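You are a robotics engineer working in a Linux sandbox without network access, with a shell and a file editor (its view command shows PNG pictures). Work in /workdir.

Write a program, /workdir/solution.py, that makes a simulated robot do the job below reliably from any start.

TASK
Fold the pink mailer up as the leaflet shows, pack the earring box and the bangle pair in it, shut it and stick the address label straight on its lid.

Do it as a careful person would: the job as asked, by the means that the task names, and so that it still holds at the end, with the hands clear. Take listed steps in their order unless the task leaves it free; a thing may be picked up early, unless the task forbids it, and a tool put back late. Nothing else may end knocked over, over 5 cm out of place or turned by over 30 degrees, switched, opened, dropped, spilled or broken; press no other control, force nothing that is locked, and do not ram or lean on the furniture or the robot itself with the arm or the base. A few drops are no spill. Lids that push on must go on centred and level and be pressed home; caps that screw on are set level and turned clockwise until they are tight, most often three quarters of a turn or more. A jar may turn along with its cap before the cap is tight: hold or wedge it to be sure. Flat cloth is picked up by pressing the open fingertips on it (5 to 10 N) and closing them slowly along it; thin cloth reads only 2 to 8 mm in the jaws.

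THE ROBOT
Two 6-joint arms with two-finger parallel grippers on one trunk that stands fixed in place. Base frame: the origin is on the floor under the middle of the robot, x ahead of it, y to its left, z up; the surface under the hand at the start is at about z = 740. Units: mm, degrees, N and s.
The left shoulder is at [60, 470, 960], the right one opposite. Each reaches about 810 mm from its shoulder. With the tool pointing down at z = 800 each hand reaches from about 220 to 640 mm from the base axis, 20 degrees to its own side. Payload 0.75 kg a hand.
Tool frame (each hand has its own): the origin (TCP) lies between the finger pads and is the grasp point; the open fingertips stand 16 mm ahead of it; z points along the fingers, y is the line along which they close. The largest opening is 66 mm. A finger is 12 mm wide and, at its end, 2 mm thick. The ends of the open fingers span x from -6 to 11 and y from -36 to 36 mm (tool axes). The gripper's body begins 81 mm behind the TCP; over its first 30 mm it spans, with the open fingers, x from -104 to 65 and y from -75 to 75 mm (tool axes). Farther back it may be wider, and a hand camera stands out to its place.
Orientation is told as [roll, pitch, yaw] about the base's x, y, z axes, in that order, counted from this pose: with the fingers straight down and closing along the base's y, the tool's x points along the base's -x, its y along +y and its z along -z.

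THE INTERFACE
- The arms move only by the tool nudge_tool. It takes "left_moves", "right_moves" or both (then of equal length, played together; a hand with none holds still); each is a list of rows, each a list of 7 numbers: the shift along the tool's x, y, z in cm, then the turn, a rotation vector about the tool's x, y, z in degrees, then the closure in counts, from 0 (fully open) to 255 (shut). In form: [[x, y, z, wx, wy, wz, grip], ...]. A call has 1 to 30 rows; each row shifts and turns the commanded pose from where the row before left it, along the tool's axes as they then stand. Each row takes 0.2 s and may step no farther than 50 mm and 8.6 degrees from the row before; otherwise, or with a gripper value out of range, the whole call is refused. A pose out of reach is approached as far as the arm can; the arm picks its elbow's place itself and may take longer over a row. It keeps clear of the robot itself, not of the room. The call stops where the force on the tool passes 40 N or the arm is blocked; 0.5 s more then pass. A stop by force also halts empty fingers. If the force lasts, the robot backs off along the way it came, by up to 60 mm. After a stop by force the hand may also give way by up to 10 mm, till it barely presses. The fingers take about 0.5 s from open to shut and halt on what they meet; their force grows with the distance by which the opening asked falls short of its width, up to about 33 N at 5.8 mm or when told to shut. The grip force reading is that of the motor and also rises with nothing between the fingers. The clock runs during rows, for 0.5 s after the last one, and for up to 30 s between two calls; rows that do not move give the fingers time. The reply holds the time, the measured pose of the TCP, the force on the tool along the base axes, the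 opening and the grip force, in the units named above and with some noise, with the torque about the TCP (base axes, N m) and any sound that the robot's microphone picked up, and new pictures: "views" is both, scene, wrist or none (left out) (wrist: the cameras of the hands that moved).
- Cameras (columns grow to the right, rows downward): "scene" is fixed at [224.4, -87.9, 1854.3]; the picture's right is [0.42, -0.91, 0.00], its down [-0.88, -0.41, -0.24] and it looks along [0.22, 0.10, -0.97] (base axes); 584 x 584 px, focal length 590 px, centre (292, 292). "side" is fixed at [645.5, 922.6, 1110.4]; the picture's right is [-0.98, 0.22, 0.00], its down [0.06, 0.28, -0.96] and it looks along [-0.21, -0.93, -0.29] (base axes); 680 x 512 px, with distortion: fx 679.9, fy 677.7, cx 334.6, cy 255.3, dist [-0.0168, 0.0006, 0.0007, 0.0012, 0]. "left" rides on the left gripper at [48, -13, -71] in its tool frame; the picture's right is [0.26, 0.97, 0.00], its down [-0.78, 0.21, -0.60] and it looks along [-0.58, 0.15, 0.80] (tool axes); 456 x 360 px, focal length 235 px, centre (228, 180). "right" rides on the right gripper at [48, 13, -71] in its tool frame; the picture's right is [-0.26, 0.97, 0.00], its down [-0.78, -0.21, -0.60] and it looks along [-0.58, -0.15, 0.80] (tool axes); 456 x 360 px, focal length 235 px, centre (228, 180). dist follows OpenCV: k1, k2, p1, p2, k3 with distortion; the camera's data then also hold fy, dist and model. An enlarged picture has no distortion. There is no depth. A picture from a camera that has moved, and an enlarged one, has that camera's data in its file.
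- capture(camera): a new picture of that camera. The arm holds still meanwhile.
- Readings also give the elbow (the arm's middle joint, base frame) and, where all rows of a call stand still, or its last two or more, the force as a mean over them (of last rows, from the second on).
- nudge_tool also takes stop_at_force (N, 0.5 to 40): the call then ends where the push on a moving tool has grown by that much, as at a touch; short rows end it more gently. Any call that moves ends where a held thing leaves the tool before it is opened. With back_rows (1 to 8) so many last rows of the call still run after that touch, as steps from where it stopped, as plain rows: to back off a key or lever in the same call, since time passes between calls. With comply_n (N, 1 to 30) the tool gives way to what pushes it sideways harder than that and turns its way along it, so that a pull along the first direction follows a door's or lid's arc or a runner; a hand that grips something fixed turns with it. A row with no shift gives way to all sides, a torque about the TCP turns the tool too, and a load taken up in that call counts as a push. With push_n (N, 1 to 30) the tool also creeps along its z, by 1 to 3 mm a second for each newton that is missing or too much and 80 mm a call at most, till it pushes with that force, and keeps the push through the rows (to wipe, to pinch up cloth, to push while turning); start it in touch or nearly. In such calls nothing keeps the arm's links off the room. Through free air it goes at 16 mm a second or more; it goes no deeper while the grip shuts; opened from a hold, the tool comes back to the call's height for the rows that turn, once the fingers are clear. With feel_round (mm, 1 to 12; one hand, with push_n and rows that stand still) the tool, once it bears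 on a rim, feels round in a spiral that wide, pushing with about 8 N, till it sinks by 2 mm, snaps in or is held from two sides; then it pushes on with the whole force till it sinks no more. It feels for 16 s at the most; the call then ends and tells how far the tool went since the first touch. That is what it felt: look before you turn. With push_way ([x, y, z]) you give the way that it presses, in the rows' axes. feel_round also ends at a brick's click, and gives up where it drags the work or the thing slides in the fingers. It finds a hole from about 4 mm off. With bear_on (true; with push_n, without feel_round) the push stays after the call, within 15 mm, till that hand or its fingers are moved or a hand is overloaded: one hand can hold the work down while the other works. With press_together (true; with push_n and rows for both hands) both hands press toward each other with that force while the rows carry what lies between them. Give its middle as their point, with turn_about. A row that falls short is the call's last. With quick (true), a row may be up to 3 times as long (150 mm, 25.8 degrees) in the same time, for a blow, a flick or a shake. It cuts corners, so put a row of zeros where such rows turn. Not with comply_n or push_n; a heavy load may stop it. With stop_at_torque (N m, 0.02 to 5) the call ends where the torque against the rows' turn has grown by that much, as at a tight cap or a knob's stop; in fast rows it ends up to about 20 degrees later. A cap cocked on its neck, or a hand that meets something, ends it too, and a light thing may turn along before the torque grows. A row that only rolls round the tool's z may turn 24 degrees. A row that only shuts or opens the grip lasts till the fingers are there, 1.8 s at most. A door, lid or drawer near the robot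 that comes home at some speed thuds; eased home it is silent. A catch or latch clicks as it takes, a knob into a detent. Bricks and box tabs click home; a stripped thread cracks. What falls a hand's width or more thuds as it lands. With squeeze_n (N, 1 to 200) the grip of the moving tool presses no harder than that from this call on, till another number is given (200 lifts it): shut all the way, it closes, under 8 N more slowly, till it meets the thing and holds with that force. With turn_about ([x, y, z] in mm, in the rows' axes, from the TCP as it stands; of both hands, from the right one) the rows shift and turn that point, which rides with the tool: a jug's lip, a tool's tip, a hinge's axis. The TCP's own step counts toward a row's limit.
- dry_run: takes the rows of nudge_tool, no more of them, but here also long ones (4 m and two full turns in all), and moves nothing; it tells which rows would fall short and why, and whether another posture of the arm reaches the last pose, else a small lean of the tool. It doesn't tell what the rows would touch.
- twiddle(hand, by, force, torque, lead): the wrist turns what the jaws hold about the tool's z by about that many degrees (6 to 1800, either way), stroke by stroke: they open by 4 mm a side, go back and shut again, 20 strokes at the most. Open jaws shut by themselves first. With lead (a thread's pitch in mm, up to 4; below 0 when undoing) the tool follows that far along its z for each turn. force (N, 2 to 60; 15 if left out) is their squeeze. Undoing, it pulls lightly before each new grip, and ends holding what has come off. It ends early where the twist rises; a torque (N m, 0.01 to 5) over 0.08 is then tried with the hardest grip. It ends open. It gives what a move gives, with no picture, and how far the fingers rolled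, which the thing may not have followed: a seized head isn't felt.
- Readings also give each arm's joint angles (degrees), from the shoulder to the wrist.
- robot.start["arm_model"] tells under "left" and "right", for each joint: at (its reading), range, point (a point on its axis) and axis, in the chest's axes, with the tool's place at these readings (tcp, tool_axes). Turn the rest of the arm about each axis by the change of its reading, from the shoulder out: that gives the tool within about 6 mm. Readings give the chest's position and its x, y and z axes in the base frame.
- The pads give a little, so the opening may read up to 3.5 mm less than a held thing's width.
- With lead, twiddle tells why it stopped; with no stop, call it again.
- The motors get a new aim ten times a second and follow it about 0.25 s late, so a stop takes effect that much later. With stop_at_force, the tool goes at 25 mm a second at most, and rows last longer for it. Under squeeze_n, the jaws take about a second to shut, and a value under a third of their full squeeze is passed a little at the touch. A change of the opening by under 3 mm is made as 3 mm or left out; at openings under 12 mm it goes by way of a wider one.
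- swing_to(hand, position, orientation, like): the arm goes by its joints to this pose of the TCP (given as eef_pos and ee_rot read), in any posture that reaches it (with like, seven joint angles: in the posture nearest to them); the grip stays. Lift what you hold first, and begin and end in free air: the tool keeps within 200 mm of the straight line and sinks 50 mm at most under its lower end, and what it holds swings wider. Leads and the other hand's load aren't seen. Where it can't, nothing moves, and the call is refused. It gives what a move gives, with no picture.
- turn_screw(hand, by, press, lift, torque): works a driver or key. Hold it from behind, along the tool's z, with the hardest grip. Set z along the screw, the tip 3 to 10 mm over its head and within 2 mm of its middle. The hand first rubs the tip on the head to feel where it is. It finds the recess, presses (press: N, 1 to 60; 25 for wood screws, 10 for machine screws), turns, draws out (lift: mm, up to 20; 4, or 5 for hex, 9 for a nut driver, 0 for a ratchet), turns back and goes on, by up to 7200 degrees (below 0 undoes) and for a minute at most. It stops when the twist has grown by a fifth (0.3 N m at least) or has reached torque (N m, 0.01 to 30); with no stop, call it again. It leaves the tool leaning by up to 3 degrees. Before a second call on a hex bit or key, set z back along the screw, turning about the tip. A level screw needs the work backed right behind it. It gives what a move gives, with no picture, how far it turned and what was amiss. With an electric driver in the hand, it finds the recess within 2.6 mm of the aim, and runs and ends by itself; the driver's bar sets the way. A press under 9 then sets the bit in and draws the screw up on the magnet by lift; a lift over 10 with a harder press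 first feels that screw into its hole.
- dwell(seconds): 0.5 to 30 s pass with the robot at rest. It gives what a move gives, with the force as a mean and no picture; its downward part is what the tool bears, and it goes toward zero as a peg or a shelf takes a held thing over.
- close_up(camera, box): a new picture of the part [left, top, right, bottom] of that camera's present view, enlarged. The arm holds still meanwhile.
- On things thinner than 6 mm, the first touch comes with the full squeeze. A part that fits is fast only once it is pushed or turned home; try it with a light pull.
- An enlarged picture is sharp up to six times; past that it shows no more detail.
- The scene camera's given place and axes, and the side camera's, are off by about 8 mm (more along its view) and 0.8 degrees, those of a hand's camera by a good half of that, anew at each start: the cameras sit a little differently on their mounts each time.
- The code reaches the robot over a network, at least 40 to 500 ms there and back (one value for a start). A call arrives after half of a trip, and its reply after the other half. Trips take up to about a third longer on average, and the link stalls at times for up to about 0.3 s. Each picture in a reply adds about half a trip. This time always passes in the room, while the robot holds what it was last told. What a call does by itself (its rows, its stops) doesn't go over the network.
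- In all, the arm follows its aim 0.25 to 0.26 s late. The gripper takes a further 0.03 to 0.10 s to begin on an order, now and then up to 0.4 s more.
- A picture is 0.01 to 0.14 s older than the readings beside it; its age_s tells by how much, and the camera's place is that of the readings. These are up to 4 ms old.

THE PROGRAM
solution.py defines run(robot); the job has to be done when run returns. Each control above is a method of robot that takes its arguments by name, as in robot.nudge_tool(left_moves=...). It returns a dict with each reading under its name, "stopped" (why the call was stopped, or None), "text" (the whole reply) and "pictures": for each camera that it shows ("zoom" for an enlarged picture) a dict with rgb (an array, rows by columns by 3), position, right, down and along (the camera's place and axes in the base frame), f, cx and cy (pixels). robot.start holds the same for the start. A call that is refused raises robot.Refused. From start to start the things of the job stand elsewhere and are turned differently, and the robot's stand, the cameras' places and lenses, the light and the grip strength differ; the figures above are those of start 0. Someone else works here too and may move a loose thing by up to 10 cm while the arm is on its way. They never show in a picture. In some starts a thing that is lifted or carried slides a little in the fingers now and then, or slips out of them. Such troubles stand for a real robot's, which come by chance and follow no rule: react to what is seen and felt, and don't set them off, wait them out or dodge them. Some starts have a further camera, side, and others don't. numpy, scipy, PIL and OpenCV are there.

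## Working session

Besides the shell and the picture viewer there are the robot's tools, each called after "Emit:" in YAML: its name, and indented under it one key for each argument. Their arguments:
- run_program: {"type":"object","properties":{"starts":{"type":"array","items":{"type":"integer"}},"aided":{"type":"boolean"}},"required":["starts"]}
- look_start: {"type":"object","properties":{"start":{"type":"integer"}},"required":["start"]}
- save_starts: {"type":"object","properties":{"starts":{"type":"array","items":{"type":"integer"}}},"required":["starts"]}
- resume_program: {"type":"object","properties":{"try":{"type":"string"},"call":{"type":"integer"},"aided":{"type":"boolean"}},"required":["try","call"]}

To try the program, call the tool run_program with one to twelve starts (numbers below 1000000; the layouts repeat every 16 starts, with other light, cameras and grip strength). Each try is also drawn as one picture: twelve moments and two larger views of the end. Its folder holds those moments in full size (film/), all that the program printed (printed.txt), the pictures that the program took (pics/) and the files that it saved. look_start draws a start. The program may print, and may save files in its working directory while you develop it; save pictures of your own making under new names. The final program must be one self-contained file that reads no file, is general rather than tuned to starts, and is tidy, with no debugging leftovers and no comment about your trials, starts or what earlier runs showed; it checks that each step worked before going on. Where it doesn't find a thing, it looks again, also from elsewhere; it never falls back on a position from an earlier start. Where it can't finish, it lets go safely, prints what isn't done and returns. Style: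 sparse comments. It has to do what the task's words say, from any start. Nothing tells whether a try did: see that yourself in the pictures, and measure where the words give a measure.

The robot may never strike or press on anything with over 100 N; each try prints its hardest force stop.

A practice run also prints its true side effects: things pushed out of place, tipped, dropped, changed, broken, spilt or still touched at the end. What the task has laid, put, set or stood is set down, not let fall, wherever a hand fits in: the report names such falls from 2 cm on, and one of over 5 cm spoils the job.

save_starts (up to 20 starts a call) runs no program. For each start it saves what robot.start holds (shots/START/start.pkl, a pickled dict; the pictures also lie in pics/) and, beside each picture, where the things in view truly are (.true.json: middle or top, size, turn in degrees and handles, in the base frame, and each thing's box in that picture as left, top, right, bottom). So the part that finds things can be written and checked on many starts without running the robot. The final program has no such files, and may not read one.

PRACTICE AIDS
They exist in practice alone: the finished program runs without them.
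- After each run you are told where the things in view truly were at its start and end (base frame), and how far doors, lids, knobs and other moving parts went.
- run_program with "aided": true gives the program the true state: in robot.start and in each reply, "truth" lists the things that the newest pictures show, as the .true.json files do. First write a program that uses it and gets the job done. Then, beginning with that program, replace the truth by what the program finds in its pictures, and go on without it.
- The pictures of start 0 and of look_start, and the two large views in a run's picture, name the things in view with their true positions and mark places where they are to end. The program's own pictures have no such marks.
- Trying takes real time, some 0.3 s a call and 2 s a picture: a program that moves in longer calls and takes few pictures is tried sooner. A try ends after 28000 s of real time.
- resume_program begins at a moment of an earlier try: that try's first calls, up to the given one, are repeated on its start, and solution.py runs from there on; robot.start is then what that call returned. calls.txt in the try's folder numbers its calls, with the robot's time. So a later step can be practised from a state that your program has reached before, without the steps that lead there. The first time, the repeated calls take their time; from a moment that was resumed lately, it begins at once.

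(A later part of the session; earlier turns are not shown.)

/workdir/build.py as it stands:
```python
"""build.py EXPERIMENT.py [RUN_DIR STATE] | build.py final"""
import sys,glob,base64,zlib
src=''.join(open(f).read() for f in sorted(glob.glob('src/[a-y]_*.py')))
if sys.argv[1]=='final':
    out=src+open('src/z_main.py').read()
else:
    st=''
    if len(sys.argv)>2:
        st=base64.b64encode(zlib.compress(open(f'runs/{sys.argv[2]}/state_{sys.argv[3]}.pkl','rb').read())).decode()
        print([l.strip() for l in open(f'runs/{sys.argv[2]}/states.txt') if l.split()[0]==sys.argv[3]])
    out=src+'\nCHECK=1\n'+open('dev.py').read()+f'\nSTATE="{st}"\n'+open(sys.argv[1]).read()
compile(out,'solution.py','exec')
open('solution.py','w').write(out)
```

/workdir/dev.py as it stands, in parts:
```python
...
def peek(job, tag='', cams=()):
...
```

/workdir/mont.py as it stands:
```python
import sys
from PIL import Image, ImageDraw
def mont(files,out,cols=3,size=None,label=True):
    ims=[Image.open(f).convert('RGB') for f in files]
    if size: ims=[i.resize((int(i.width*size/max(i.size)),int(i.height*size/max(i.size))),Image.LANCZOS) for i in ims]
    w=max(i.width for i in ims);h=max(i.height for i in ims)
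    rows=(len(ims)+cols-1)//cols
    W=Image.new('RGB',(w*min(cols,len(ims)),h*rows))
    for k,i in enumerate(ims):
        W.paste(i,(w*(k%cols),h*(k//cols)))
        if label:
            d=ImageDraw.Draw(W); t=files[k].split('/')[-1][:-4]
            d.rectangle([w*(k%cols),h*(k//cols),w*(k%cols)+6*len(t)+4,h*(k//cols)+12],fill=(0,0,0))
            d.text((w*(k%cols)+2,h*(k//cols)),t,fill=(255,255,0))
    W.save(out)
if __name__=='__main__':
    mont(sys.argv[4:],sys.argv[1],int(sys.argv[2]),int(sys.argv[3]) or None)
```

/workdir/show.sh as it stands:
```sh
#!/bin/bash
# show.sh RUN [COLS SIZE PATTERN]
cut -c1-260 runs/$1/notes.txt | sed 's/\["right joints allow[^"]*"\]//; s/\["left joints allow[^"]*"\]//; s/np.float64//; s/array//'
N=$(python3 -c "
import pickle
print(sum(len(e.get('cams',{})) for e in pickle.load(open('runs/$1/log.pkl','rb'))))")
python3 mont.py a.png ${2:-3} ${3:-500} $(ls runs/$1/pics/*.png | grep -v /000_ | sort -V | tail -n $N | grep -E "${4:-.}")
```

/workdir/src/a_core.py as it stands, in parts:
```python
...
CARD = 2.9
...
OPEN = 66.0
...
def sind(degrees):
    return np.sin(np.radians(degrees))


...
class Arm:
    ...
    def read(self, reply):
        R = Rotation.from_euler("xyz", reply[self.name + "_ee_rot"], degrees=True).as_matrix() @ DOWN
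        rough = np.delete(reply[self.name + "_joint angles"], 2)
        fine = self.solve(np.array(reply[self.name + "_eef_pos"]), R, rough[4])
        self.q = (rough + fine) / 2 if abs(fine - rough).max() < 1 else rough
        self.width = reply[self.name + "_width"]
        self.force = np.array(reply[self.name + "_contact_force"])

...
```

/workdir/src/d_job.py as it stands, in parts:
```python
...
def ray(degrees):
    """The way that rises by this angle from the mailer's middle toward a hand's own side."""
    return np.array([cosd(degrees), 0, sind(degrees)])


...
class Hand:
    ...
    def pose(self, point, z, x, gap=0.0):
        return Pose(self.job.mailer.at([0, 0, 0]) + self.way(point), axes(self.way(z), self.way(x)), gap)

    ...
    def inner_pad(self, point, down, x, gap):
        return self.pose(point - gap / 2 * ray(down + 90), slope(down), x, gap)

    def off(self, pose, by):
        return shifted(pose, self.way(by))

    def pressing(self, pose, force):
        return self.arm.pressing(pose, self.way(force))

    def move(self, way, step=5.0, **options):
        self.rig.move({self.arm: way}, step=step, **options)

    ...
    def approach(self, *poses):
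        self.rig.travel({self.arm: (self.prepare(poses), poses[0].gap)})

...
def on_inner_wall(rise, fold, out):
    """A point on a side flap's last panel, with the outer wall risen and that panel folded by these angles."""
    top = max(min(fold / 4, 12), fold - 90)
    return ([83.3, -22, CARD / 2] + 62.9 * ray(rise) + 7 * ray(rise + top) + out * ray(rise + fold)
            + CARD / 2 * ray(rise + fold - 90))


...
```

Emit:
resume_program:
  try: "032_start4"
  call: 170
  aided: true

```text
start 4: the program ran to its end; ended at 543 s after 71 calls; force stops 0; side effects: mailer front is still touched; mailer right inner is still touched; picture: runs/033_start4/film.png
truly, at the start (base frame, mm): pink mailer middle [250.0, -43.0, 741.0], turned -66.0 degrees; earring box middle [342.0, 339.0, 760.0], turned 7.0 degrees; pink mailer inside top [254.0, -41.0, 743.0], turned -66.0 degrees; bangle pair middle [344.0, 234.0, 761.0], turned 1.0 degrees; address label middle [310.0, -379.0, 815.0], turned -73.0 degrees; pink mailer right back ear middle [367.0, -103.0, 741.0], turned to 0.0 degrees (shut 90.0, open 0.0); pink mailer right outer wall middle [297.0, -148.0, 741.0], turned to -0.0 degrees (shut 90.0, open 0.0); pink mailer right wall top middle [312.0, -180.0, 741.0], turned to -0.0 degrees (shut 90.0, open 0.0); pink mailer right inner wall middle [326.0, -211.0, 741.0], turned to -0.0 degrees (shut 90.0, open 0.0); pink mailer back wall middle [326.0, -9.0, 741.0], turned to -0.0 degrees (shut 90.0, open 0.0); pink mailer right lid wing middle [439.0, -62.0, 741.0], turned to 0.0 degrees (shut 90.0, open 0.0); pink mailer right front ear middle [218.0, -170.0, 741.0], turned to -0.0 degrees (shut 90.0, open 0.0); pink mailer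 lid middle [400.0, 24.0, 741.0], turned to -0.0 degrees (shut 90.0, open 0.0); pink mailer front wall middle [175.0, -77.0, 741.0], turned to 0.0 degrees (shut 90.0, open 0.0); pink mailer left back ear middle [283.0, 84.0, 741.0], turned to 0.0 degrees (shut 90.0, open 0.0); pink mailer left outer wall middle [203.0, 62.0, 741.0], turned to -0.0 degrees (shut 90.0, open 0.0)
truly, at the end (base frame, mm): pink mailer middle [363.0, 38.0, 741.0], turned -91.0 degrees; earring box middle [342.0, 339.0, 760.0], turned 7.0 degrees; pink mailer inside top [367.0, 38.0, 743.0], turned -91.0 degrees; bangle pair middle [344.0, 234.0, 761.0], turned 1.0 degrees; address label middle [310.0, -379.0, 815.0], turned -73.0 degrees; pink mailer right inner wall middle [362.0, -41.0, 816.0], turned to 81.8 degrees (shut 90.0, open 0.0); pink mailer front wall middle [311.0, 39.0, 773.0], turned to 88.2 degrees (shut 90.0, open 0.0); pink mailer right wall top middle [362.0, -70.0, 803.0], turned to 12.1 degrees (shut 90.0, open 0.0); pink mailer left front ear middle [335.0, 121.0, 772.0], turned to 84.7 degrees (shut 90.0, open 0.0); pink mailer right front ear middle [332.0, -38.0, 772.0], turned to 97.4 degrees (shut 90.0, open 0.0); pink mailer right outer wall middle [362.0, -57.0, 771.0], turned to 67.4 degrees (shut 90.0, open 0.0); pink mailer left inner wall middle [365.0, 150.0, 809.0], turned to 72.2 degrees (shut 90.0, open 0.0); pink mailer left outer wall middle [365.0, 146.0, 762.0], turned to 39.7 degrees (shut 90.0, open 0.0); pink mailer right back ear middle [415.0, -49.0, 779.0], turned to 74.0 degrees (shut 90.0, open 0.0); pink mailer left wall top middle [365.0, 171.0, 785.0], turned to 25.8 degrees (shut 90.0, open 0.0); pink mailer left back ear middle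 [416.0, 120.0, 779.0], turned to 82.7 degrees (shut 90.0, open 0.0)
truly, parts that move: pink mailer right back ear turns from 90 (shut) to 0 (open) degrees: 0 at the start, -28.7 to 91.5 on the way, 74 at the end; pink mailer right outer wall turns from 90 (shut) to 0 (open) degrees: -0 at the start, -9.4 to 90.9 on the way, 67.4 at the end; pink mailer right wall top turns from 90 (shut) to 0 (open) degrees: -0 at the start, -0.6 to 22.3 on the way, 12.1 at the end; pink mailer right inner wall turns from 90 (shut) to 0 (open) degrees: -0 at the start, -0 to 113.3 on the way, 81.8 at the end; pink mailer back wall turns from 90 (shut) to 0 (open) degrees: -0 at the start, -0.1 to 146.4 on the way, 56 at the end; pink mailer right lid wing turns from 90 (shut) to 0 (open) degrees: 0 at the start, 0 to 6.6 on the way, 1.5 at the end; pink mailer right front ear turns from 90 (shut) to 0 (open) degrees: -0 at the start, -35.1 to 166.6 on the way, 97.4 at the end; pink mailer lid turns from 90 (shut) to 0 (open) degrees: -0 at the start, -0 to 2.5 on the way, 1.5 at the end
^^^^^^^^^^^^^^^^^^^^^^^^^^^^^^^^^^^^^^^
  File "solution.py", line 320, in move
    self.play({arm: track[1:] + track[-1:] * rest for arm, track in tracks.items()}, **options)
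    ~~~~~~~~~^^^^^^^^^^^^^^^^^^^^^^^^^^^^^^^^^^^^^^^^^^^^^^^^^^^^^^^^^^^^^^^^^^^^^^^^^^^^^^^^^^
  File "solution.py", line 1324, in _checked
    return _play(self, tracks, **k)
  File "solution.py", line 300, in play
    raise Trouble(f"the arm was stopped: {reply['stopped']}")
<run_path>.Trouble: the arm was stopped: stopped in row 8 (right hand): the held thing left the tool; the commanded pose is now the measured one
```

```bash
cd /workdir && ./show.sh 033_start4 4 400
```

```text
173  TIGHT {'hands': 10}
174 low L [-72.9 -16.1 17. ] miss [-2.4 2.9 4. ] w 29.1 F [-5 -3 4] | R [32.6 -50.2 41.4] miss [-6.3 5.3 11.3] w 2.1 F [1 0 14] 
175  truth: B=84 F=90 Lbe=90 Lfe=90 Li=132 Lw=1 Lo=90 Lt=23 Rbe=-13 Rfe=-17 | [-8.6 -4.7 1. ] 3 0
175  TIGHT {'hands': 13}
176 squeezed L [-82. -15. 16.] miss [-2. 4. 3.] w 8.6 F [1 2 0] 
177  truth: B=84 F=90 Lbe=90 Lfe=90 Li=123 Lw=1 Lo=90 Lt=56 Rbe=-13 Rfe=-17 | [-7.7 -3.7 1. ] 3 0
179 rolled True
179 end 
180  truth: B=84 F=90 Lbe=83 Lfe=86 Li=72 Rbe=-13 Rfe=-17 | [-7.6 -4.7 2. ] 3 0
183 look 362 -68 -91.7 n=166 B=84
183  truth: Li=72 Lt=26 Rbe=-13 Rfe=-17 | [-5. -0.8 1. ] 1 0
192 held L [-33.4 -48.6 43.8] miss [9. 9.3 15.1] w 2.3 F [3 1 16] 
198 ear over R [49.8 39.2 19.7] miss [0.1 0.2 2.2] w 0.0 F [1 -2 1] 
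199  truth: B=82 F=89 Lbe=83 Li=72 Lo=40 Lt=26 Rbe=18 Rfe=-17 | [-8.7 3.1 2. ] 2 0
207 ear over L [-34.7 -49.2 43.8] miss [7.7 8.8 15.1] w 2.3 F [1 -2 17] | R [50.9 -29.5 15. ] miss [5.7 11.9 1.6] w 0.0 F [4 2 2] 
208  truth: B=82 F=88 Lbe=83 Li=72 Lo=40 Lt=26 Rbe=18 Rfe=167 | [-9.6 2. 2. ] 2 0
212 look 366 33 -91.0 n=172 B=82 Rbe=40 Rfe=98
212  truth: B=82 F=89 Lbe=83 Li=72 Lw=1 Lo=40 Lt=26 Rbe=18 Rfe=97 | [-5.6 -2.6 2. ] 1 0
216 nudged L [-31.8 -53.1 43.6] miss [7.2 9.1 14.9] w 2.3 F [1 0 16] | R [174.9 99.5 123.9] miss [-0.1 -0.5 -1.1] w 0.0 F [-3 3 -1] 
217  truth: B=87 F=89 Lbe=83 Lfe=85 Li=72 Lw=-1 Lo=40 Lt=26 lid=2 Rfe=97 Rw=2 | [-5.6 -2.6 2. ] 1 0
230 side pinched L [-32.5 -52.3 43.9] miss [6.5 9.8 15.2] w 2.3 F [0 0 16] | R [161.7 -22.4 40.8] miss [-4.3 -0.4 2.2] w 2.1 F [-5 2 0] 
232 held True
232 lifted R [149.9 -24.8 143.3] miss [-0.7 -2.8 -1.1] w 30.4 F [-2 2 -1] 
233  truth: B=56 F=89 Lbe=83 Lfe=85 Li=72 Lo=40 Lt=26 Rfe=97 Ri=25 Ro=24 | [-6.6 -2.6 2. ] 1 0
236  TIGHT {'hands': 12}
237 low L [-33.2 -51.8 43.3] miss [5.8 10.4 14.6] w 2.3 F [-2 -2 18] | R [64.1 -19. 44.4] miss [-6.4 0. 31.4] w 34.1 F [17 -12 31] 
238  truth: F=89 Lbe=83 Lfe=85 Li=72 Lo=40 Lt=26 Rbe=92 Rfe=106 Ri=111 Ro=91 Rt=22 | [-7.7 -0.6 1. ] 2 0
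238  TIGHT {'hands': 8}
239 squeezed R [65.9 -18.7 45. ] miss [-14.1 0.3 32. ] w 32.8 F [2 -3 22] 
240  truth: F=89 Lbe=83 Lfe=85 Li=72 Lo=40 Lt=26 Rbe=89 Rfe=97 Ri=113 Ro=89 Rt=22 | [-8.7 -0.6 1. ] 2 0
240  TIGHT {'hands': 12}
241  SOUND ['stopped in row 8 (right hand): the held thing left the tool; the commanded pose is now the measured one']
241 Traceback (most recent call last):
 File "solution.py", line 1265, in run
 experiment(job)
 ~~~~~~~~~~^^^^^
 File "solution.py", line 1343, in experiment
 ok=R.roll_side(); note('rolled',ok); side_done(job,1); L.let_go(); job.look({'back':(80,100),'lid':(-20,40)}); job.peek('end',('side',)); job.mark('right')
 File "solution.py", line 929, in roll_side
 self.move([squeezing(13, 11)._replace(gap=26), squeezing(95, 11)._replace(gap=26)], 12)
 ~~~~~~~~~^^^^^^^^^^^^^^^^^^^^^^^^^^^^^^^^^^^^^^^^^^^^^^^^^^^^^^^^^^^^^^^^^^^^^^^^^^^^^^
 File "solution.py", line 727, in move
 self.rig.move({self.arm: way}, step=step, **options)
 ~~~~~~~~~~~~~^^^^^^^^^^^^^^^^^^^^^^^^^^^^^^^^^^^^^^^
 File "solution.py", line 320, in move
 self.play({arm: track[1:] + track[-1:] * rest for arm, track in tracks.items()}, **options)
 ~~~~~~~~~^^^^^^^^^^^^^^^^^^^^^^^^^^^^^^^^^^^^^^^^^^^^^^^^^^^^^^^^^^^^^^^^^^^^^^^^^^^^^^^^^^
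 File "solution.py", line 1324, in _checked
 return _play(self, tracks, **k)
 File "solution.py", line 300, in play
 raise Trouble(f"the arm was stopped: {reply['stopped']}")
<run_path>.Trouble: the arm was stopped: stopped in row 8 (right hand): the held thing left the tool; the commanded pose is now the measured one
```

View /workdir/a.png

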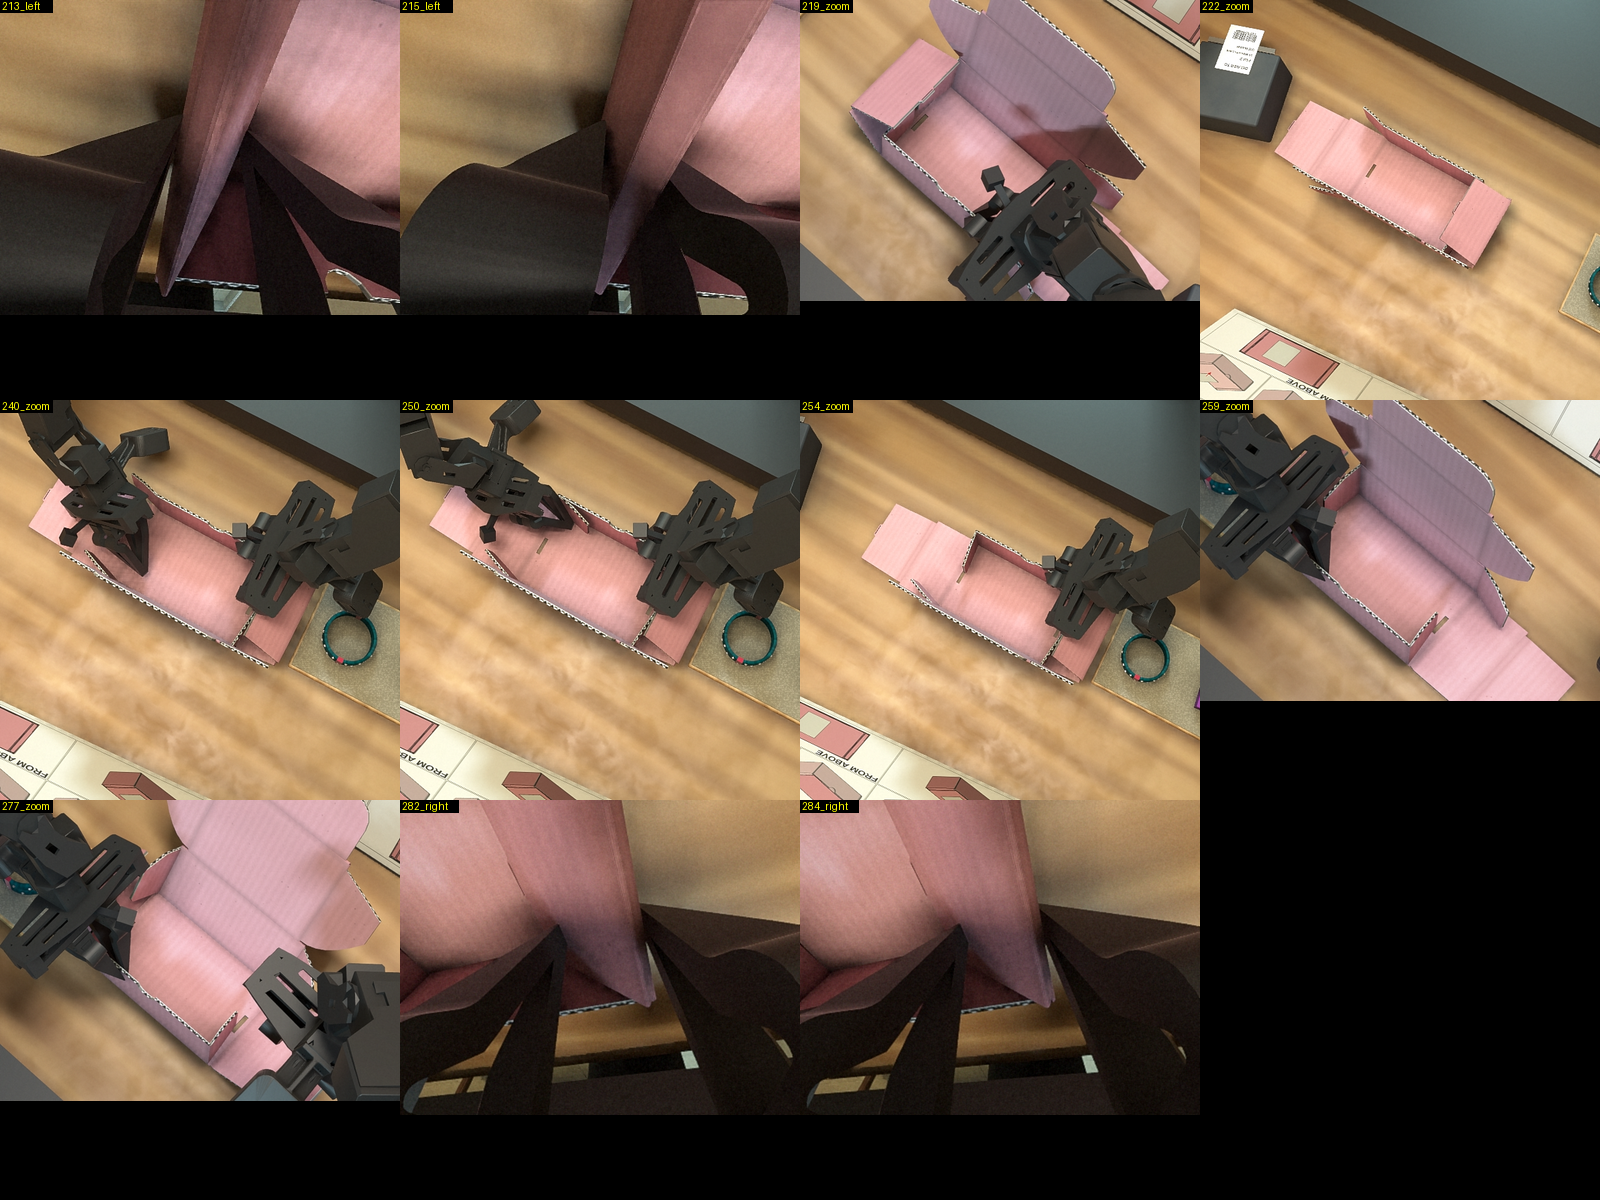

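```bash
cd /workdir && grep -il "click" runs/*/notes.txt runs/*/printed.txt 2>/dev/null; for f in $(grep -il "click" runs/*/notes.txt); do echo == $f; grep -i -B6 -A4 "click" $f | cut -c1-240; done | head -120
```

```text
(no output)
```

```bash
cd /workdir && ls runs x old old/*; grep -n "def roll_side" -A32 runs/032_start4/solution.py
```

```text
old/a.png
old/an1.py
old/an2.py
old/an3.py
old/an4.py
old/an5.py
old/an6.py
old/b.png
old/cal1.pkl
old/cal10.pkl
old/cal3.pkl
old/e1.py
old/e2.py
old/e3.py
old/geo.py
old/h_v2.py
old/m0.png
old/m1.png

old:
a.png
an1.py
an2.py
an3.py
an4.py
an5.py
an6.py
b.png
cal1.pkl
cal10.pkl
cal3.pkl
e1.py
e2.py
e3.py
geo.py
h_v2.py
m0.png
m1.png
src_v1
src_v2

old/src_v1:
a_core.py
b_mailer.py
c_job.py

old/src_v2:
a_core.py
b_mailer.py
c_job.py

runs:
002_start0
003_start3
004_start1
004_start10
005_start1
005_start10
005_start3
005_start6
006_start10
006_start3
007_start3
008_start3
009_start3
010_start3
011_start3
012_start3
013_start3
014_start3
015_start3
016_start3
017_start3
018_start3
019_start3
020_start3
021_start3
022_start3
023_start10
024_start3
025_start3
026_start3
027_start3
028_start3
029_start3
030_start3
031_start3
032_start3
032_start4
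033_start4

x:
_.py
e1.py
e10.py
e11.py
e12.py
e13.py
e14.py
e15.py
e16.py
e17.py
e18.py
e19.py
e2.py
e20.py
e21.py
e3.py
e4.py
e5.py
e6.py
e7.py
e8.py
e9.py
h.py
880:    def roll_side(self):
881-        """Push a loosened side flap up and roll it over the ears till its tab is home."""
882-        def pushing(rise, fold, down, gap=OPEN):
883-            point = on_inner_wall(rise, fold, 38) if fold > 30 else on_inner_wall(rise, fold, 60) - 22 * ray(97)
884-            return self.inner_pad(point - 2.4 * ray(down + 90), down, Y, gap)
885-
886-        def drawing(fold, down, slack=0):
887-            point = on_inner_wall(90, fold, 38)
888-            return self.inner_pad(point, down, Y, (85.5 + slack - point[0]) / sind(down))
889-
890-        start = pushing(30, 20, 70, 36)
891-        self.move([self.off(start, [18, 0, 75]), self.off(start, [14, 0, 0])], 14)
892-        self.move([start, pushing(50, 25, 70, 56), pushing(70, 27, 70)], 8)
893-        self.job.peek("up", (self.arm.name,))
894-        self.move([pushing(88, 35, 70), pushing(90, 55, 69), pushing(90, 75, 67), drawing(92, 66, 5), drawing(112, 68),
895-                   drawing(130, 72)], 6)
896-        self.job.peek("130", (self.arm.name, "side"))
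897-        self.move([drawing(148, 77), drawing(165, 80)], 6)
898-        self.job.peek("165", (self.arm.name,))
899-        self.job.mark("rolled" + self.arm.name[0])
900-        self.move(self.pose([80.5, -22, 30], slope(80), Y), 4, rest=3)
901-        self.job.peek("squeezed", (self.arm.name,))
902-        self.move([self.pose([80.5, -22, 30], slope(80), Y, 30), self.pose([95, -22, 110], slope(80), Y, 30)], 12)
903-        self.withdraw(0)
904-
905-
906-# For an ear's angle: how steeply the fingers point down, how far to the back, and at what height they push.
907-BACK_EAR = [(-12, 40, 90, 125, 158), (41, 42, 42, 41, 40), (0, 12, 20, 24, 24), (36, 30, 20, 15, 14)]
908-FRONT_EAR = [(-12, 40, 90, 125, 158), (65, 52, 45, 42, 40), (0, 0, -5, -12, -15), (32, 22, 16, 14, 14)]
909-
910-
911-def on_inner_wall(rise, fold, out):
912-    """A point on a side flap's last panel, with the outer wall risen and that panel folded by these angles."""
```

```bash
cd /workdir && python3 - <<'EOF'
import pickle,glob,re
for f in sorted(glob.glob('runs/*/log.pkl')):
    try: L=pickle.load(open(f,'rb'))
    except Exception as e: print(f,e); continue
    for e in L:
        t=(e.get('reply') or {}).get('text','') if isinstance(e,dict) else ''
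        m=[l for l in t.split('\n') if re.search('click|sound|thud',l,re.I)]
        if m: print(f,e.get('n'),m)
EOF
grep -l -i "roll\|squee" x/*.py; for r in 016 017 018 019 020 021 022 024 025 026 027 028 029 030 031; do echo == $r; grep -E "Lt=|Rt=" runs/${r}_start3/notes.txt | tail -4 | cut -c1-200; done
```

```text
x/_.py
x/e16.py
x/e17.py
x/e18.py
x/e19.py
x/e20.py
x/e21.py
x/h.py
== 016
== 017
== 018
== 019
== 020
54  truth: Lt=1 | [0.4 6.8 1. ] 0 0
56  truth: Lt=1 | [0.4 6.8 1. ] 0 0
58  truth: Lt=1 | [0.4 6.8 1. ] 0 0
60  truth: Lt=1 | [0.4 6.8 1. ] 0 0
== 021
62  truth: Lt=1 Rbe=17 | [-0.7 8.8 1. ] 1 0
72  truth: Lt=1 Rbe=17 Rfe=15 | [-0.6 7.8 1. ] 0 0
76  truth: Lt=1 Rfe=42 | [-0.6 7.8 1. ] 0 0
79  truth: Lt=1 Rbe=17 Rfe=17 | [-0.6 7.8 1. ] 0 0
== 022
114  truth: Lbe=1 Lfe=1 Lt=1 Rbe=17 Rfe=4 | [-1.6 6.8 1. ] 0 0
116  truth: Lbe=1 Lfe=1 Lt=1 Rfe=22 | [-1.6 6.8 1. ] 0 0
118  truth: Lbe=1 Lfe=1 Lt=1 Rbe=17 Rfe=3 | [-1.6 6.8 1. ] 0 0
121  truth: Lbe=1 Lfe=1 Lt=1 Rfe=14 | [-1.6 6.8 1. ] 0 0
== 024
74  truth: B=89 Lbe=-3 Lfe=3 Lo=3 Lt=2 Rbe=3 | [-0.7 10.8 6. ] 2 3
76  truth: Lbe=-4 Lfe=3 Lw=-27 Lo=3 Lt=2 Rbe=-10 | [-0.7 9.8 6. ] 1 3
79  truth: Lbe=-7 Lfe=2 Lw=-11 Lo=2 Lt=2 Rbe=-21 | [0.4 7.8 5. ] 1 2
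83  truth: Lbe=-1 Lfe=1 Lt=1 Rbe=3 | [0.4 7.8 2. ] 0 0
== 025
79  truth: B=146 Lbe=-23 Li=2 Lw=1 Lo=-4 Lt=1 Rbe=-37 Ro=1 | [-1.6 6.8 3. ] 0 1
== 026
130  truth: Lbe=-9 Lfe=-11 Lt=2 Rbe=74 Rfe=-11 | [-3.4 11.7 2. ] 0 0
135  truth: B=78 F=79 Lbe=-9 Lfe=-11 Lt=2 Rbe=74 Rfe=131 | [-3.4 11.7 2. ] 0 0
137  truth: Lbe=-9 Lfe=-11 Lt=2 Rbe=74 Rfe=75 | [-3.4 11.7 2. ] 0 0
138  truth: Lbe=-9 Lfe=-11 Lt=2 Rbe=74 Rfe=75 | [-3.4 11.7 2. ] 0 0
== 027
== 028
176  truth: F=79 Lbe=-9 Lfe=-11 Lt=2 Rbe=74 Rfe=84 Ri=49 | [-0.9 8.2 2. ] 1 0
178  truth: F=79 Lbe=-9 Lfe=-11 Lt=2 Rbe=74 Rfe=84 Ri=49 | [-0.9 8.2 2. ] 1 0
182  truth: F=78 Lbe=-9 Lfe=-11 Lo=-11 Lt=8 Rbe=74 Rfe=89 Ri=49 Ro=3 | [-1.9 8.2 6. ] 1 3
185  truth: F=78 Lbe=-9 Lfe=-11 Lt=2 Rbe=74 Rfe=75 | [-0.9 8.2 2. ] 1 0
== 029
198  truth: B=79 F=90 Lfe=-11 Rbe=142 Rfe=90 Ri=97 Ro=90 Rt=14 | [-0.7 2.2 1. ] -1 0
200  truth: B=78 F=90 Lfe=-11 Rbe=141 Rfe=90 Ri=96 Ro=90 Rt=15 | [-0.7 2.2 1. ] -1 0
202  truth: B=76 F=90 Lfe=-11 Rbe=131 Rfe=89 Ri=99 Ro=88 Rt=12 | [-0.7 2.2 1. ] -1 0
204  truth: B=69 F=90 Lbe=-9 Lfe=-11 Rfe=86 Ri=58 Ro=50 Rt=4 | [-0.7 2.2 2. ] -1 0
== 030
== 031
192  truth: B=73 F=90 Lfe=-11 Rbe=90 Rfe=90 Ri=130 Ro=90 Rt=10 | [-1.4 6.2 1. ] 1 0
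194  truth: B=73 F=90 Lfe=-11 Rbe=90 Rfe=90 Ri=125 Ro=90 Rt=30 | [-1.4 6.2 1. ] 1 0
196  truth: B=73 F=90 Lfe=-11 Rbe=90 Rfe=90 Ri=124 Ro=90 Rt=42 | [-1.4 6.2 2. ] 1 0
198  truth: B=73 F=90 Lbe=-9 Lfe=-11 Rfe=86 Ri=72 Rt=18 | [-1.4 6.2 2. ] 1 0
```

```bash
cd /workdir && cat > x/e22.py <<'EOF'
def experiment(job):
    L,R=job.hands; self=L
    def pushing(rise, fold, down, gap=OPEN):
        point = on_inner_wall(rise, fold, 38) if fold > 30 else on_inner_wall(rise, fold, 60) - 22 * ray(97)
        return self.inner_pad(point - 2.4 * ray(down + 90), down, Y, gap)
    def drawing(fold, down, slack=0):
        point = on_inner_wall(90, fold, 38)
        return self.inner_pad(point, down, Y, (85.5 + slack - point[0]) / sind(down))
    def squeezing(z, gap):
        return self.pose([85.5 - max(gap, 11) / 2, -19, z], -Z, Y, gap)
    start = pushing(30, 20, 76, 36)
    self.approach(self.off(start, [18, 0, 75]), self.off(start, [14, 0, 0]), squeezing(12, 0))
    self.move(self.off(start, [14, 0, 0]), 14)
    self.move([start, pushing(50, 25, 74, 56), pushing(70, 27, 72)], 8)
    self.move([pushing(88, 35, 70), pushing(90, 55, 69), pushing(90, 75, 67), drawing(92, 66, 5), drawing(112, 68), drawing(130, 73)], 6)
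    job.peek('130',('left',))
    self.move([drawing(146, 82), squeezing(26, 28), squeezing(20, 30)], 6)
    job.peek('low',('left',))
    for n in (10,18):
        self.move(squeezing(20,0),3,rest=5,squeeze_n=n); job.peek(f'squeezed {n}',('left',))
        for z,f in ((18,12),(14,20),(10,27)):
            self.move(self.pressing(squeezing(z,0),-f*Z),3,rest=2); job.peek(f'down {z} {f}',('left',))
        self.move(squeezing(12,0)._replace(gap=14),3,rest=2); job.peek('loose',('left',))
        self.move(squeezing(20,30),3,rest=2); job.peek('open',('left',))
    self.move([squeezing(13, 11)._replace(gap=26), squeezing(95, 11)._replace(gap=26)], 12, squeeze_n=200)
    job.peek('end',('side',))
EOF
python3 build.py x/e22.py 032_start4 lifted
```

```text
['lifted 170']
```

Emit:
resume_program:
  try: "032_start4"
  call: 170
  aided: true

```text
start 4: the program ran to its end; ended at 428 s after 33 calls; force stops 0; side effects: mailer front is still touched; picture: runs/034_start4/film.png
truly, at the start (base frame, mm): pink mailer middle [250.0, -43.0, 741.0], turned -66.0 degrees; earring box middle [342.0, 339.0, 760.0], turned 7.0 degrees; pink mailer inside top [254.0, -41.0, 743.0], turned -66.0 degrees; bangle pair middle [344.0, 234.0, 761.0], turned 1.0 degrees; address label middle [310.0, -379.0, 815.0], turned -73.0 degrees; pink mailer right back ear middle [367.0, -103.0, 741.0], turned to 0.0 degrees (shut 90.0, open 0.0); pink mailer right outer wall middle [297.0, -148.0, 741.0], turned to -0.0 degrees (shut 90.0, open 0.0); pink mailer right wall top middle [312.0, -180.0, 741.0], turned to -0.0 degrees (shut 90.0, open 0.0); pink mailer right inner wall middle [326.0, -211.0, 741.0], turned to -0.0 degrees (shut 90.0, open 0.0); pink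 mailer back wall middle [326.0, -9.0, 741.0], turned to -0.0 degrees (shut 90.0, open 0.0); pink mailer right lid wing middle [439.0, -62.0, 741.0], turned to 0.0 degrees (shut 90.0, open 0.0); pink mailer right front ear middle [218.0, -170.0, 741.0], turned to -0.0 degrees (shut 90.0, open 0.0); pink mailer lid middle [400.0, 24.0, 741.0], turned to -0.0 degrees (shut 90.0, open 0.0); pink mailer front wall middle [175.0, -77.0, 741.0], turned to 0.0 degrees (shut 90.0, open 0.0); pink mailer left back ear middle [283.0, 84.0, 741.0], turned to 0.0 degrees (shut 90.0, open 0.0); pink mailer left outer wall middle [203.0, 62.0, 741.0], turned to -0.0 degrees (shut 90.0, open 0.0)
truly, at the end (base frame, mm): pink mailer middle [360.0, -62.0, 742.0], turned -91.0 degrees; earring box middle [342.0, 339.0, 760.0], turned 7.0 degrees; pink mailer inside top [364.0, -62.0, 743.0], turned -91.0 degrees; bangle pair middle [344.0, 234.0, 761.0], turned 1.0 degrees; address label middle [310.0, -379.0, 815.0], turned -73.0 degrees; pink mailer front wall middle [309.0, -61.0, 773.0], turned to 90.1 degrees (shut 90.0, open 0.0); pink mailer left inner wall middle [361.0, 31.0, 807.0], turned to 73.1 degrees (shut 90.0, open 0.0); pink mailer right front ear middle [301.0, -163.0, 772.0], turned to -17.2 degrees (shut 90.0, open 0.0); pink mailer left wall top middle [362.0, 61.0, 795.0], turned to 37.5 degrees (shut 90.0, open 0.0); pink mailer left front ear middle [332.0, 20.0, 772.0], turned to 86.4 degrees (shut 90.0, open 0.0); pink mailer left lid wing middle [424.0, 33.0, 854.0], turned to 1.4 degrees (shut 90.0, open 0.0); pink mailer left outer wall middle [361.0, 41.0, 766.0], turned to 51.8 degrees (shut 90.0, open 0.0); pink mailer left back ear middle [394.0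, 21.0, 774.0], turned to 82.8 degrees (shut 90.0, open 0.0); pink mailer right outer wall middle [359.0, -177.0, 742.0], turned to 0.7 degrees (shut 90.0, open 0.0); pink mailer lid middle [424.0, -62.0, 854.0], turned to 0.9 degrees (shut 90.0, open 0.0); pink mailer back wall middle [415.0, -62.0, 773.0], turned to 83.5 degrees (shut 90.0, open 0.0)
truly, parts that move: pink mailer right back ear turns from 90 (shut) to 0 (open) degrees: 0 at the start, -13.2 to 0 on the way, -13.2 at the end; pink mailer right outer wall turns from 90 (shut) to 0 (open) degrees: -0 at the start, -0 to 0.7 on the way, 0.7 at the end; pink mailer right wall top turns from 90 (shut) to 0 (open) degrees: -0 at the start, -0.1 to -0 on the way, -0.1 at the end; pink mailer right inner wall turns from 90 (shut) to 0 (open) degrees: -0 at the start, -0 to -0 on the way, -0 at the end; pink mailer back wall turns from 90 (shut) to 0 (open) degrees: -0 at the start, -0 to 84.6 on the way, 83.5 at the end; pink mailer right lid wing turns from 90 (shut) to 0 (open) degrees: 0 at the start, 0 to 0.3 on the way, 0.3 at the end; pink mailer right front ear turns from 90 (shut) to 0 (open) degrees: -0 at the start, -17.3 to -0 on the way, -17.2 at the end; pink mailer lid turns from 90 (shut) to 0 (open) degrees: -0 at the start, -0 to 1.2 on the way, 0.9 at the end
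```

```bash
cd /workdir && ./show.sh 034_start4 5 320 | sed 's/Rbe=-13 Rfe=-17//; s/| R \[.*//'
```

```text
174 130 L [-69.8 -17.7 43.1] miss [-2.6 4.3 2.3] w 36.9 F [-3 -1 2] 
175  truth: B=84 F=90 Lbe=90 Lfe=90 Li=97 Lw=1 Lo=90 Lt=28 lid=1 Rfe=-17 | [-8.6 -4.7 1. ] 3 0
176 low L [-72.7 -17.4 22.2] miss [-2.2 1.6 2.2] w 29.4 F [-4 -3 4] 
177  truth: B=84 F=90 Lbe=90 Lfe=90 Li=128 Lw=1 Lo=90 Lt=25  | [-8.6 -4.7 1. ] 3 0
177  TIGHT {'hands': 13}
178 squeezed 10 L [-79.9 -18.9 21.7] miss [0.1 0.1 1.7] w 15.3 F [3 1 -2] 
179  truth: B=84 F=90 Lbe=90 Lfe=90 Li=127 Lw=1 Lo=90 Lt=43  | [-8.6 -4.7 2. ] 4 0
180 down 18 12 L [-83.5 -18.8 13.1] miss [5.8 6.9 14.6] w 8.8 F [2 1 12] 
181  truth: B=84 F=90 Lbe=90 Lfe=90 Li=119 Lw=1 Lo=90 Lt=60  | [-8.6 -4.7 1. ] 4 0
182 down 14 20 L [-83.7 -20. 3.1] miss [12.3 10.5 21.1] w 9.1 F [7 3 14] 
183  truth: B=84 F=90 Lbe=90 Lfe=90 Li=118 Lw=1 Lo=90 Lt=62  | [-8.6 -5.7 1. ] 4 0
184 down 10 27 L [-83.5 -20.6 1.3] miss [18.7 14.4 34.1] w 9.1 F [2 1 24] 
185  truth: B=84 F=90 Lbe=90 Lfe=90 Li=117 Lw=1 Lo=90 Lt=62  | [-9.6 -5.8 1. ] 4 0
186 loose L [-81.8 -18. 10.3] miss [-1.8 1. -1.7] w 14.3 F [2 0 0] 
187  truth: B=84 F=90 Lbe=90 Lfe=90 Li=121 Lw=1 Lo=90 Lt=54  | [-9.6 -5.8 2. ] 4 0
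187  TIGHT {'hands': 9}
188 open L [-74.6 -17.5 18.4] miss [-4.1 1.5 -1.6] w 30.2 F [-6 -3 0] 
189  truth: B=84 F=90 Lbe=89 Lfe=89 Li=108 Lw=1 Lo=89 Lt=49  | [-9.6 -5.8 2. ] 4 0
189  TIGHT {'hands': 12}
190 squeezed 18 L [-83.3 -15.9 18. ] miss [-3.3 3.1 -2. ] w 8.3 F [5 2 0] 
191  truth: B=84 F=90 Lbe=90 Lfe=90 Li=121 Lw=1 Lo=90 Lt=59  | [-8.6 -4.7 2. ] 3 0
192 down 18 12 R [32. -50.6 41.1] miss [-6.8 5. 10.9] w 1.8 F [0 1 13] 
193  truth: B=84 F=90 Lbe=90 Lfe=90 Li=119 Lw=1 Lo=90 Lt=60  | [-8.6 -4.7 1. ] 3 0
194 down 14 20 L [-83.2 -16.1 14.3] miss [12.8 14.5 32.4] w 8.6 F [2 1 23] 
195  truth: B=84 F=90 Lbe=90 Lfe=90 Li=118 Lw=1 Lo=90 Lt=62  | [-8.6 -4.7 1. ] 3 0
196 down 10 27 L [-83.7 -17.2 4.4] miss [18.5 17.9 37.2] w 8.6 F [4 3 24] 
197  truth: B=84 F=90 Lbe=90 Lfe=90 Li=114 Lw=1 Lo=90 Lt=66  | [-8.6 -5.7 1. ] 3 0
198 loose L [-81.2 -15.5 11.3] miss [-1.2 3.5 -0.7] w 14.3 F [3 3 0] 
199  truth: B=84 F=90 Lbe=90 Lfe=90 Li=116 Lw=1 Lo=90 Lt=58  | [-9.6 -5.8 2. ] 4 0
199  TIGHT {'hands': 10}
200 open L [-74.3 -17.9 17.8] miss [-3.8 1.1 -2.2] w 30.2 F [-5 -2 0] 
201  truth: B=84 F=90 Lbe=89 Lfe=89 Li=105 Lw=1 Lo=88 Lt=52  | [-9.6 -5.8 2. ] 4 0
201  TIGHT {'hands': 19}
202 end L [-83.1 -18.8 92.2] miss [-3.1 0.2 -2.8] w 26.5 F [0 -1 -1] 
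203  truth: B=84 F=90 Lbe=83 Lfe=86 Li=73 Lw=1 Lo=52 Lt=38 Rfe=-17 | [-8.6 -5.7 2. ] 3 0
```

```bash
cd /workdir && cat > x/e23.py <<'EOF'
def on_flap(rise, top, inner, out):
    return ([83.3, -22, CARD / 2] + 62.9 * ray(rise) + 7 * ray(rise + top) + out * ray(rise + top + inner) + CARD / 2 * ray(rise + top + inner - 90))
def experiment(job):
    L,R=job.hands; self=L
    def pushing(point, down, gap=OPEN):
        return self.inner_pad(point - 2.4 * ray(down + 90), down, Y, gap)
    def edge(rise, fold): return on_inner_wall(rise, fold, 60) - 22 * ray(97)
    def drawing(point, down, slack=0):
        return self.inner_pad(point, down, Y, (85.5 + slack - point[0]) / sind(down))
    def squeezing(z, gap):
        return self.pose([85.5 - max(gap, 11) / 2, -19, z], -Z, Y, gap)
    start = pushing(edge(30, 20), 76, 36)
    self.approach(self.off(start, [18, 0, 75]), self.off(start, [14, 0, 0]), squeezing(12, 0))
    self.move(self.off(start, [14, 0, 0]), 14)
    self.move([start, pushing(edge(50, 25), 74, 56), pushing(edge(70, 27), 70), pushing(on_flap(86, 10, 20, 24), 66)], 8)
    job.peek('B',('left',))
    self.move(self.pressing(pushing(on_flap(90, 30, 20, 12), 66, 50), 5*ray(230)), 4); job.peek('C',('left',))
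    self.move(self.pressing(pushing(on_flap(90, 60, 20, 11), 68, 36), 7*ray(255)), 4); job.peek('D',('left',))
    self.move(self.pressing(drawing(on_flap(90, 95, 20, 10), 72, 4), 9*ray(270)), 4, rest=5); job.peek('E',('left',))
    self.move([drawing(on_flap(90, 90, 25, 38), 72), drawing(on_flap(90, 90, 42, 38), 75)], 6); job.peek('F',('left',))
    self.move([drawing(on_flap(90, 90, 56, 38), 82), squeezing(26, 29), squeezing(12, 32)], 6)
    job.peek('low',('left',))
    self.move(squeezing(12,0),3,rest=4); job.peek(f'squeezed',('left',))
    if job.rig.left.width>13:
        self.move(self.pressing(squeezing(16,0),8*Z),3,rest=2); job.peek(f'up',('left',))
    self.move(self.pressing(squeezing(10,0),-15*Z),3,rest=2); job.peek(f'down',('left',))
    self.move(squeezing(12,0)._replace(gap=14),3,rest=2); job.peek('loose',('left',))
    self.move([squeezing(13, 11)._replace(gap=26), squeezing(95, 11)._replace(gap=26)], 12)
    job.peek('end',('side',))
EOF
python3 build.py x/e23.py 032_start4 lifted
```

```text
['lifted 170']
```

Emit:
resume_program:
  try: "032_start4"
  call: 170
  aided: true

```text
start 4: the program ran to its end; ended at 404 s after 22 calls; force stops 0; side effects: mailer front is still touched; picture: runs/035_start4/film.png
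truly, at the start (base frame, mm): pink mailer middle [250.0, -43.0, 741.0], turned -66.0 degrees; earring box middle [342.0, 339.0, 760.0], turned 7.0 degrees; pink mailer inside top [254.0, -41.0, 743.0], turned -66.0 degrees; bangle pair middle [344.0, 234.0, 761.0], turned 1.0 degrees; address label middle [310.0, -379.0, 815.0], turned -73.0 degrees; pink mailer right back ear middle [367.0, -103.0, 741.0], turned to 0.0 degrees (shut 90.0, open 0.0); pink mailer right outer wall middle [297.0, -148.0, 741.0], turned to -0.0 degrees (shut 90.0, open 0.0); pink mailer right wall top middle [312.0, -180.0, 741.0], turned to -0.0 degrees (shut 90.0, open 0.0); pink mailer right inner wall middle [326.0, -211.0, 741.0], turned to -0.0 degrees (shut 90.0, open 0.0); pink mailer back wall middle [326.0, -9.0, 741.0], turned to -0.0 degrees (shut 90.0, open 0.0); pink mailer right lid wing middle [439.0, -62.0, 741.0], turned to 0.0 degrees (shut 90.0, open 0.0); pink mailer right front ear middle [218.0, -170.0, 741.0], turned to -0.0 degrees (shut 90.0, open 0.0); pink mailer lid middle [400.0, 24.0, 741.0], turned to -0.0 degrees (shut 90.0, open 0.0); pink mailer front wall middle [175.0, -77.0, 741.0], turned to 0.0 degrees (shut 90.0, open 0.0); pink mailer left back ear middle [283.0, 84.0, 741.0], turned to 0.0 degrees (shut 90.0, open 0.0); pink mailer left outer wall middle [203.0, 62.0, 741.0], turned to -0.0 degrees (shut 90.0, open 0.0)
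truly, at the end (base frame, mm): pink mailer middle [361.0, -62.0, 742.0], turned -91.0 degrees; earring box middle [342.0, 339.0, 760.0], turned 7.0 degrees; pink mailer inside top [365.0, -62.0, 743.0], turned -91.0 degrees; bangle pair middle [344.0, 234.0, 761.0], turned 1.0 degrees; address label middle [310.0, -379.0, 815.0], turned -73.0 degrees; pink mailer left inner wall middle [362.0, 32.0, 809.0], turned to 73.2 degrees (shut 90.0, open 0.0); pink mailer front wall middle [310.0, -62.0, 773.0], turned to 90.1 degrees (shut 90.0, open 0.0); pink mailer right front ear middle [302.0, -163.0, 772.0], turned to -17.2 degrees (shut 90.0, open 0.0); pink mailer left wall top middle [363.0, 60.0, 794.0], turned to 32.7 degrees (shut 90.0, open 0.0); pink mailer left lid wing middle [422.0, 32.0, 854.0], turned to -1.2 degrees (shut 90.0, open 0.0); pink mailer left front ear middle [333.0, 19.0, 772.0], turned to 86.4 degrees (shut 90.0, open 0.0); pink mailer left outer wall middle [362.0, 41.0, 766.0], turned to 51.6 degrees (shut 90.0, open 0.0); pink mailer left back ear middle [393.0, 20.0, 773.0], turned to 83.4 degrees (shut 90.0, open 0.0); pink mailer right outer wall middle [360.0, -177.0, 742.0], turned to 0.7 degrees (shut 90.0, open 0.0); pink mailer lid middle [421.0, -63.0, 854.0], turned to -1.0 degrees (shut 90.0, open 0.0); pink mailer back wall middle [415.0, -63.0, 773.0], turned to 86.3 degrees (shut 90.0, open 0.0)
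truly, parts that move: pink mailer right back ear turns from 90 (shut) to 0 (open) degrees: 0 at the start, -13.2 to 0 on the way, -13.2 at the end; pink mailer right outer wall turns from 90 (shut) to 0 (open) degrees: -0 at the start, -0 to 0.7 on the way, 0.7 at the end; pink mailer right wall top turns from 90 (shut) to 0 (open) degrees: -0 at the start, -0.1 to -0 on the way, -0.1 at the end; pink mailer right inner wall turns from 90 (shut) to 0 (open) degrees: -0 at the start, -0 to -0 on the way, -0 at the end; pink mailer back wall turns from 90 (shut) to 0 (open) degrees: -0 at the start, -0 to 87.3 on the way, 86.3 at the end; pink mailer right lid wing turns from 90 (shut) to 0 (open) degrees: 0 at the start, 0 to 0.3 on the way, 0.3 at the end; pink mailer right front ear turns from 90 (shut) to 0 (open) degrees: -0 at the start, -17.3 to -0 on the way, -17.2 at the end; pink mailer lid turns from 90 (shut) to 0 (open) degrees: -0 at the start, -1 to 1.2 on the way, -1 at the end
```

```bash
cd /workdir && ./show.sh 035_start4 5 320 | sed 's/Rbe=-13 Rfe=-17//; s/| R \[.*//'
```

```text
173 B L [-111.6 -19.8 80.7] miss [-1.6 2.2 1.7] w 65.8 F [-1 -2 2] 
174  truth: B=84 F=90 Lbe=86 Lfe=88 Li=37 Lw=1 Lo=73 Lt=23  | [-8.6 -4.7 1. ] 3 0
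175 C L [-97.1 -19.4 67.3] miss [-3.2 8.5 3.3] w 49.4 F [-3 -2 3] 
176  truth: B=84 F=90 Lbe=86 Lfe=88 Li=63 Lw=1 Lo=70 Lt=28  | [-8.6 -4.7 2. ] 3 0
177 D L [-90.6 -20.7 56.7] miss [-2.9 7.7 3.5] w 35.9 F [-4 -3 5] 
178  truth: B=84 F=90 Lbe=92 Lfe=88 Li=90 Lw=1 Lo=70 Lt=26  | [-8.6 -4.7 1. ] 3 0
179 E L [-82.9 -19.9 57.1] miss [2.5 7.8 15.7] w 28.6 F [-5 -3 15] 
180  truth: B=86 F=90 Lbe=114 Lfe=89 Li=110 Lw=1 Lo=80 Lt=5 lid=1 Rfe=-17 | [-8.6 -4.7 1. ] 3 0
181 F L [-69.5 -19.3 35.9] miss [-3.2 2.7 1. ] w 40.3 F [-4 -2 2] 
182  truth: B=87 F=90 Lbe=89 Lfe=89 Li=109 Lw=-1 Lo=88 Lt=22 lid=-1 Rfe=-17 | [-8.6 -4.7 1. ] 3 0
182  TIGHT {'hands': 9}
183 low L [-72. -16.5 12.9] miss [-2.5 2.5 0.9] w 31.2 F [-5 -3 2] 
184  truth: B=87 F=90 Lbe=90 Lfe=90 Li=134 Lw=-1 Lo=90 Lt=22  | [-8.6 -4.7 1. ] 3 0
184  TIGHT {'hands': 12}
185 squeezed L [-82.5 -16.3 12.1] miss [-2.5 2.7 0.1] w 8.3 F [5 3 -2] 
186  truth: B=87 F=90 Lbe=90 Lfe=90 Li=122 Lw=-1 Lo=90 Lt=58  | [-7.6 -4.7 2. ] 3 0
187 down 
188  truth: B=87 F=90 Lbe=90 Lfe=90 Li=119 Lw=-1 Lo=90 Lt=60  | [-7.6 -4.7 1. ] 3 0
189 loose L [-80.4 -15.6 15.8] miss [-0.4 3.4 3.8] w 13.8 F [2 1 -2] 
190  truth: B=87 F=90 Lbe=90 Lfe=90 Li=122 Lw=-1 Lo=90 Lt=52  | [-7.6 -4.7 2. ] 3 0
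191 end L [-84.1 -18.9 91.7] miss [-4.1 0.1 -3.3] w 26.0 F [0 0 0] 
192  truth: B=86 F=90 Lbe=83 Lfe=86 Li=73 Lw=-1 Lo=52 Lt=33 lid=-1 Rfe=-17 | [-8.6 -4.7 2. ] 3 0
```

```bash
cd /workdir && python3 - <<'EOF'
s=open('x/e23.py').read()
a=s.index("    start = pushing"); b=s.index("    self.move([drawing(on_flap(90, 90, 56")
s=s[:a]+'''    start = pushing(edge(30, 20), 74, 0)
    self.approach(self.off(start, [18, 0, 75]), self.off(start, [14, 0, 0]), squeezing(12, 0))
    self.move(self.off(start, [14, 0, 0]), 14)
    self.move([start, pushing(edge(48, 22)-8*Z, 66, 0), pushing(on_flap(64, 8, 18, 15), 58, 0)], 8); job.peek('A',('left',))
    self.move([self.pressing(pushing(on_flap(78, 8, 18, 14), 58, 0),-1.5*X),self.pressing(pushing(on_flap(90, 10, 20, 14), 58, 0),-3*X)], 6)
    job.peek('B',('left',))
    self.move(self.pressing(drawing(on_flap(90, 35, 20, 16), 58, 3), 5*ray(205)), 4); job.peek('C',('left',))
    self.move(self.pressing(drawing(on_flap(90, 65, 20, 20), 60, 2), 5*ray(235)), 4); job.peek('D',('left',))
    self.move(self.pressing(drawing(on_flap(90, 95, 20, 24), 66, 0), 5*ray(265)), 4, rest=5); job.peek('E',('left',))
    self.move([drawing(on_flap(90, 90, 42, 38), 75)], 6); job.peek('F',('left',))
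'''+s[b:]
open('x/e24.py','w').write(s)
EOF
python3 build.py x/e24.py 032_start4 lifted
```

```text
['lifted 170']
```

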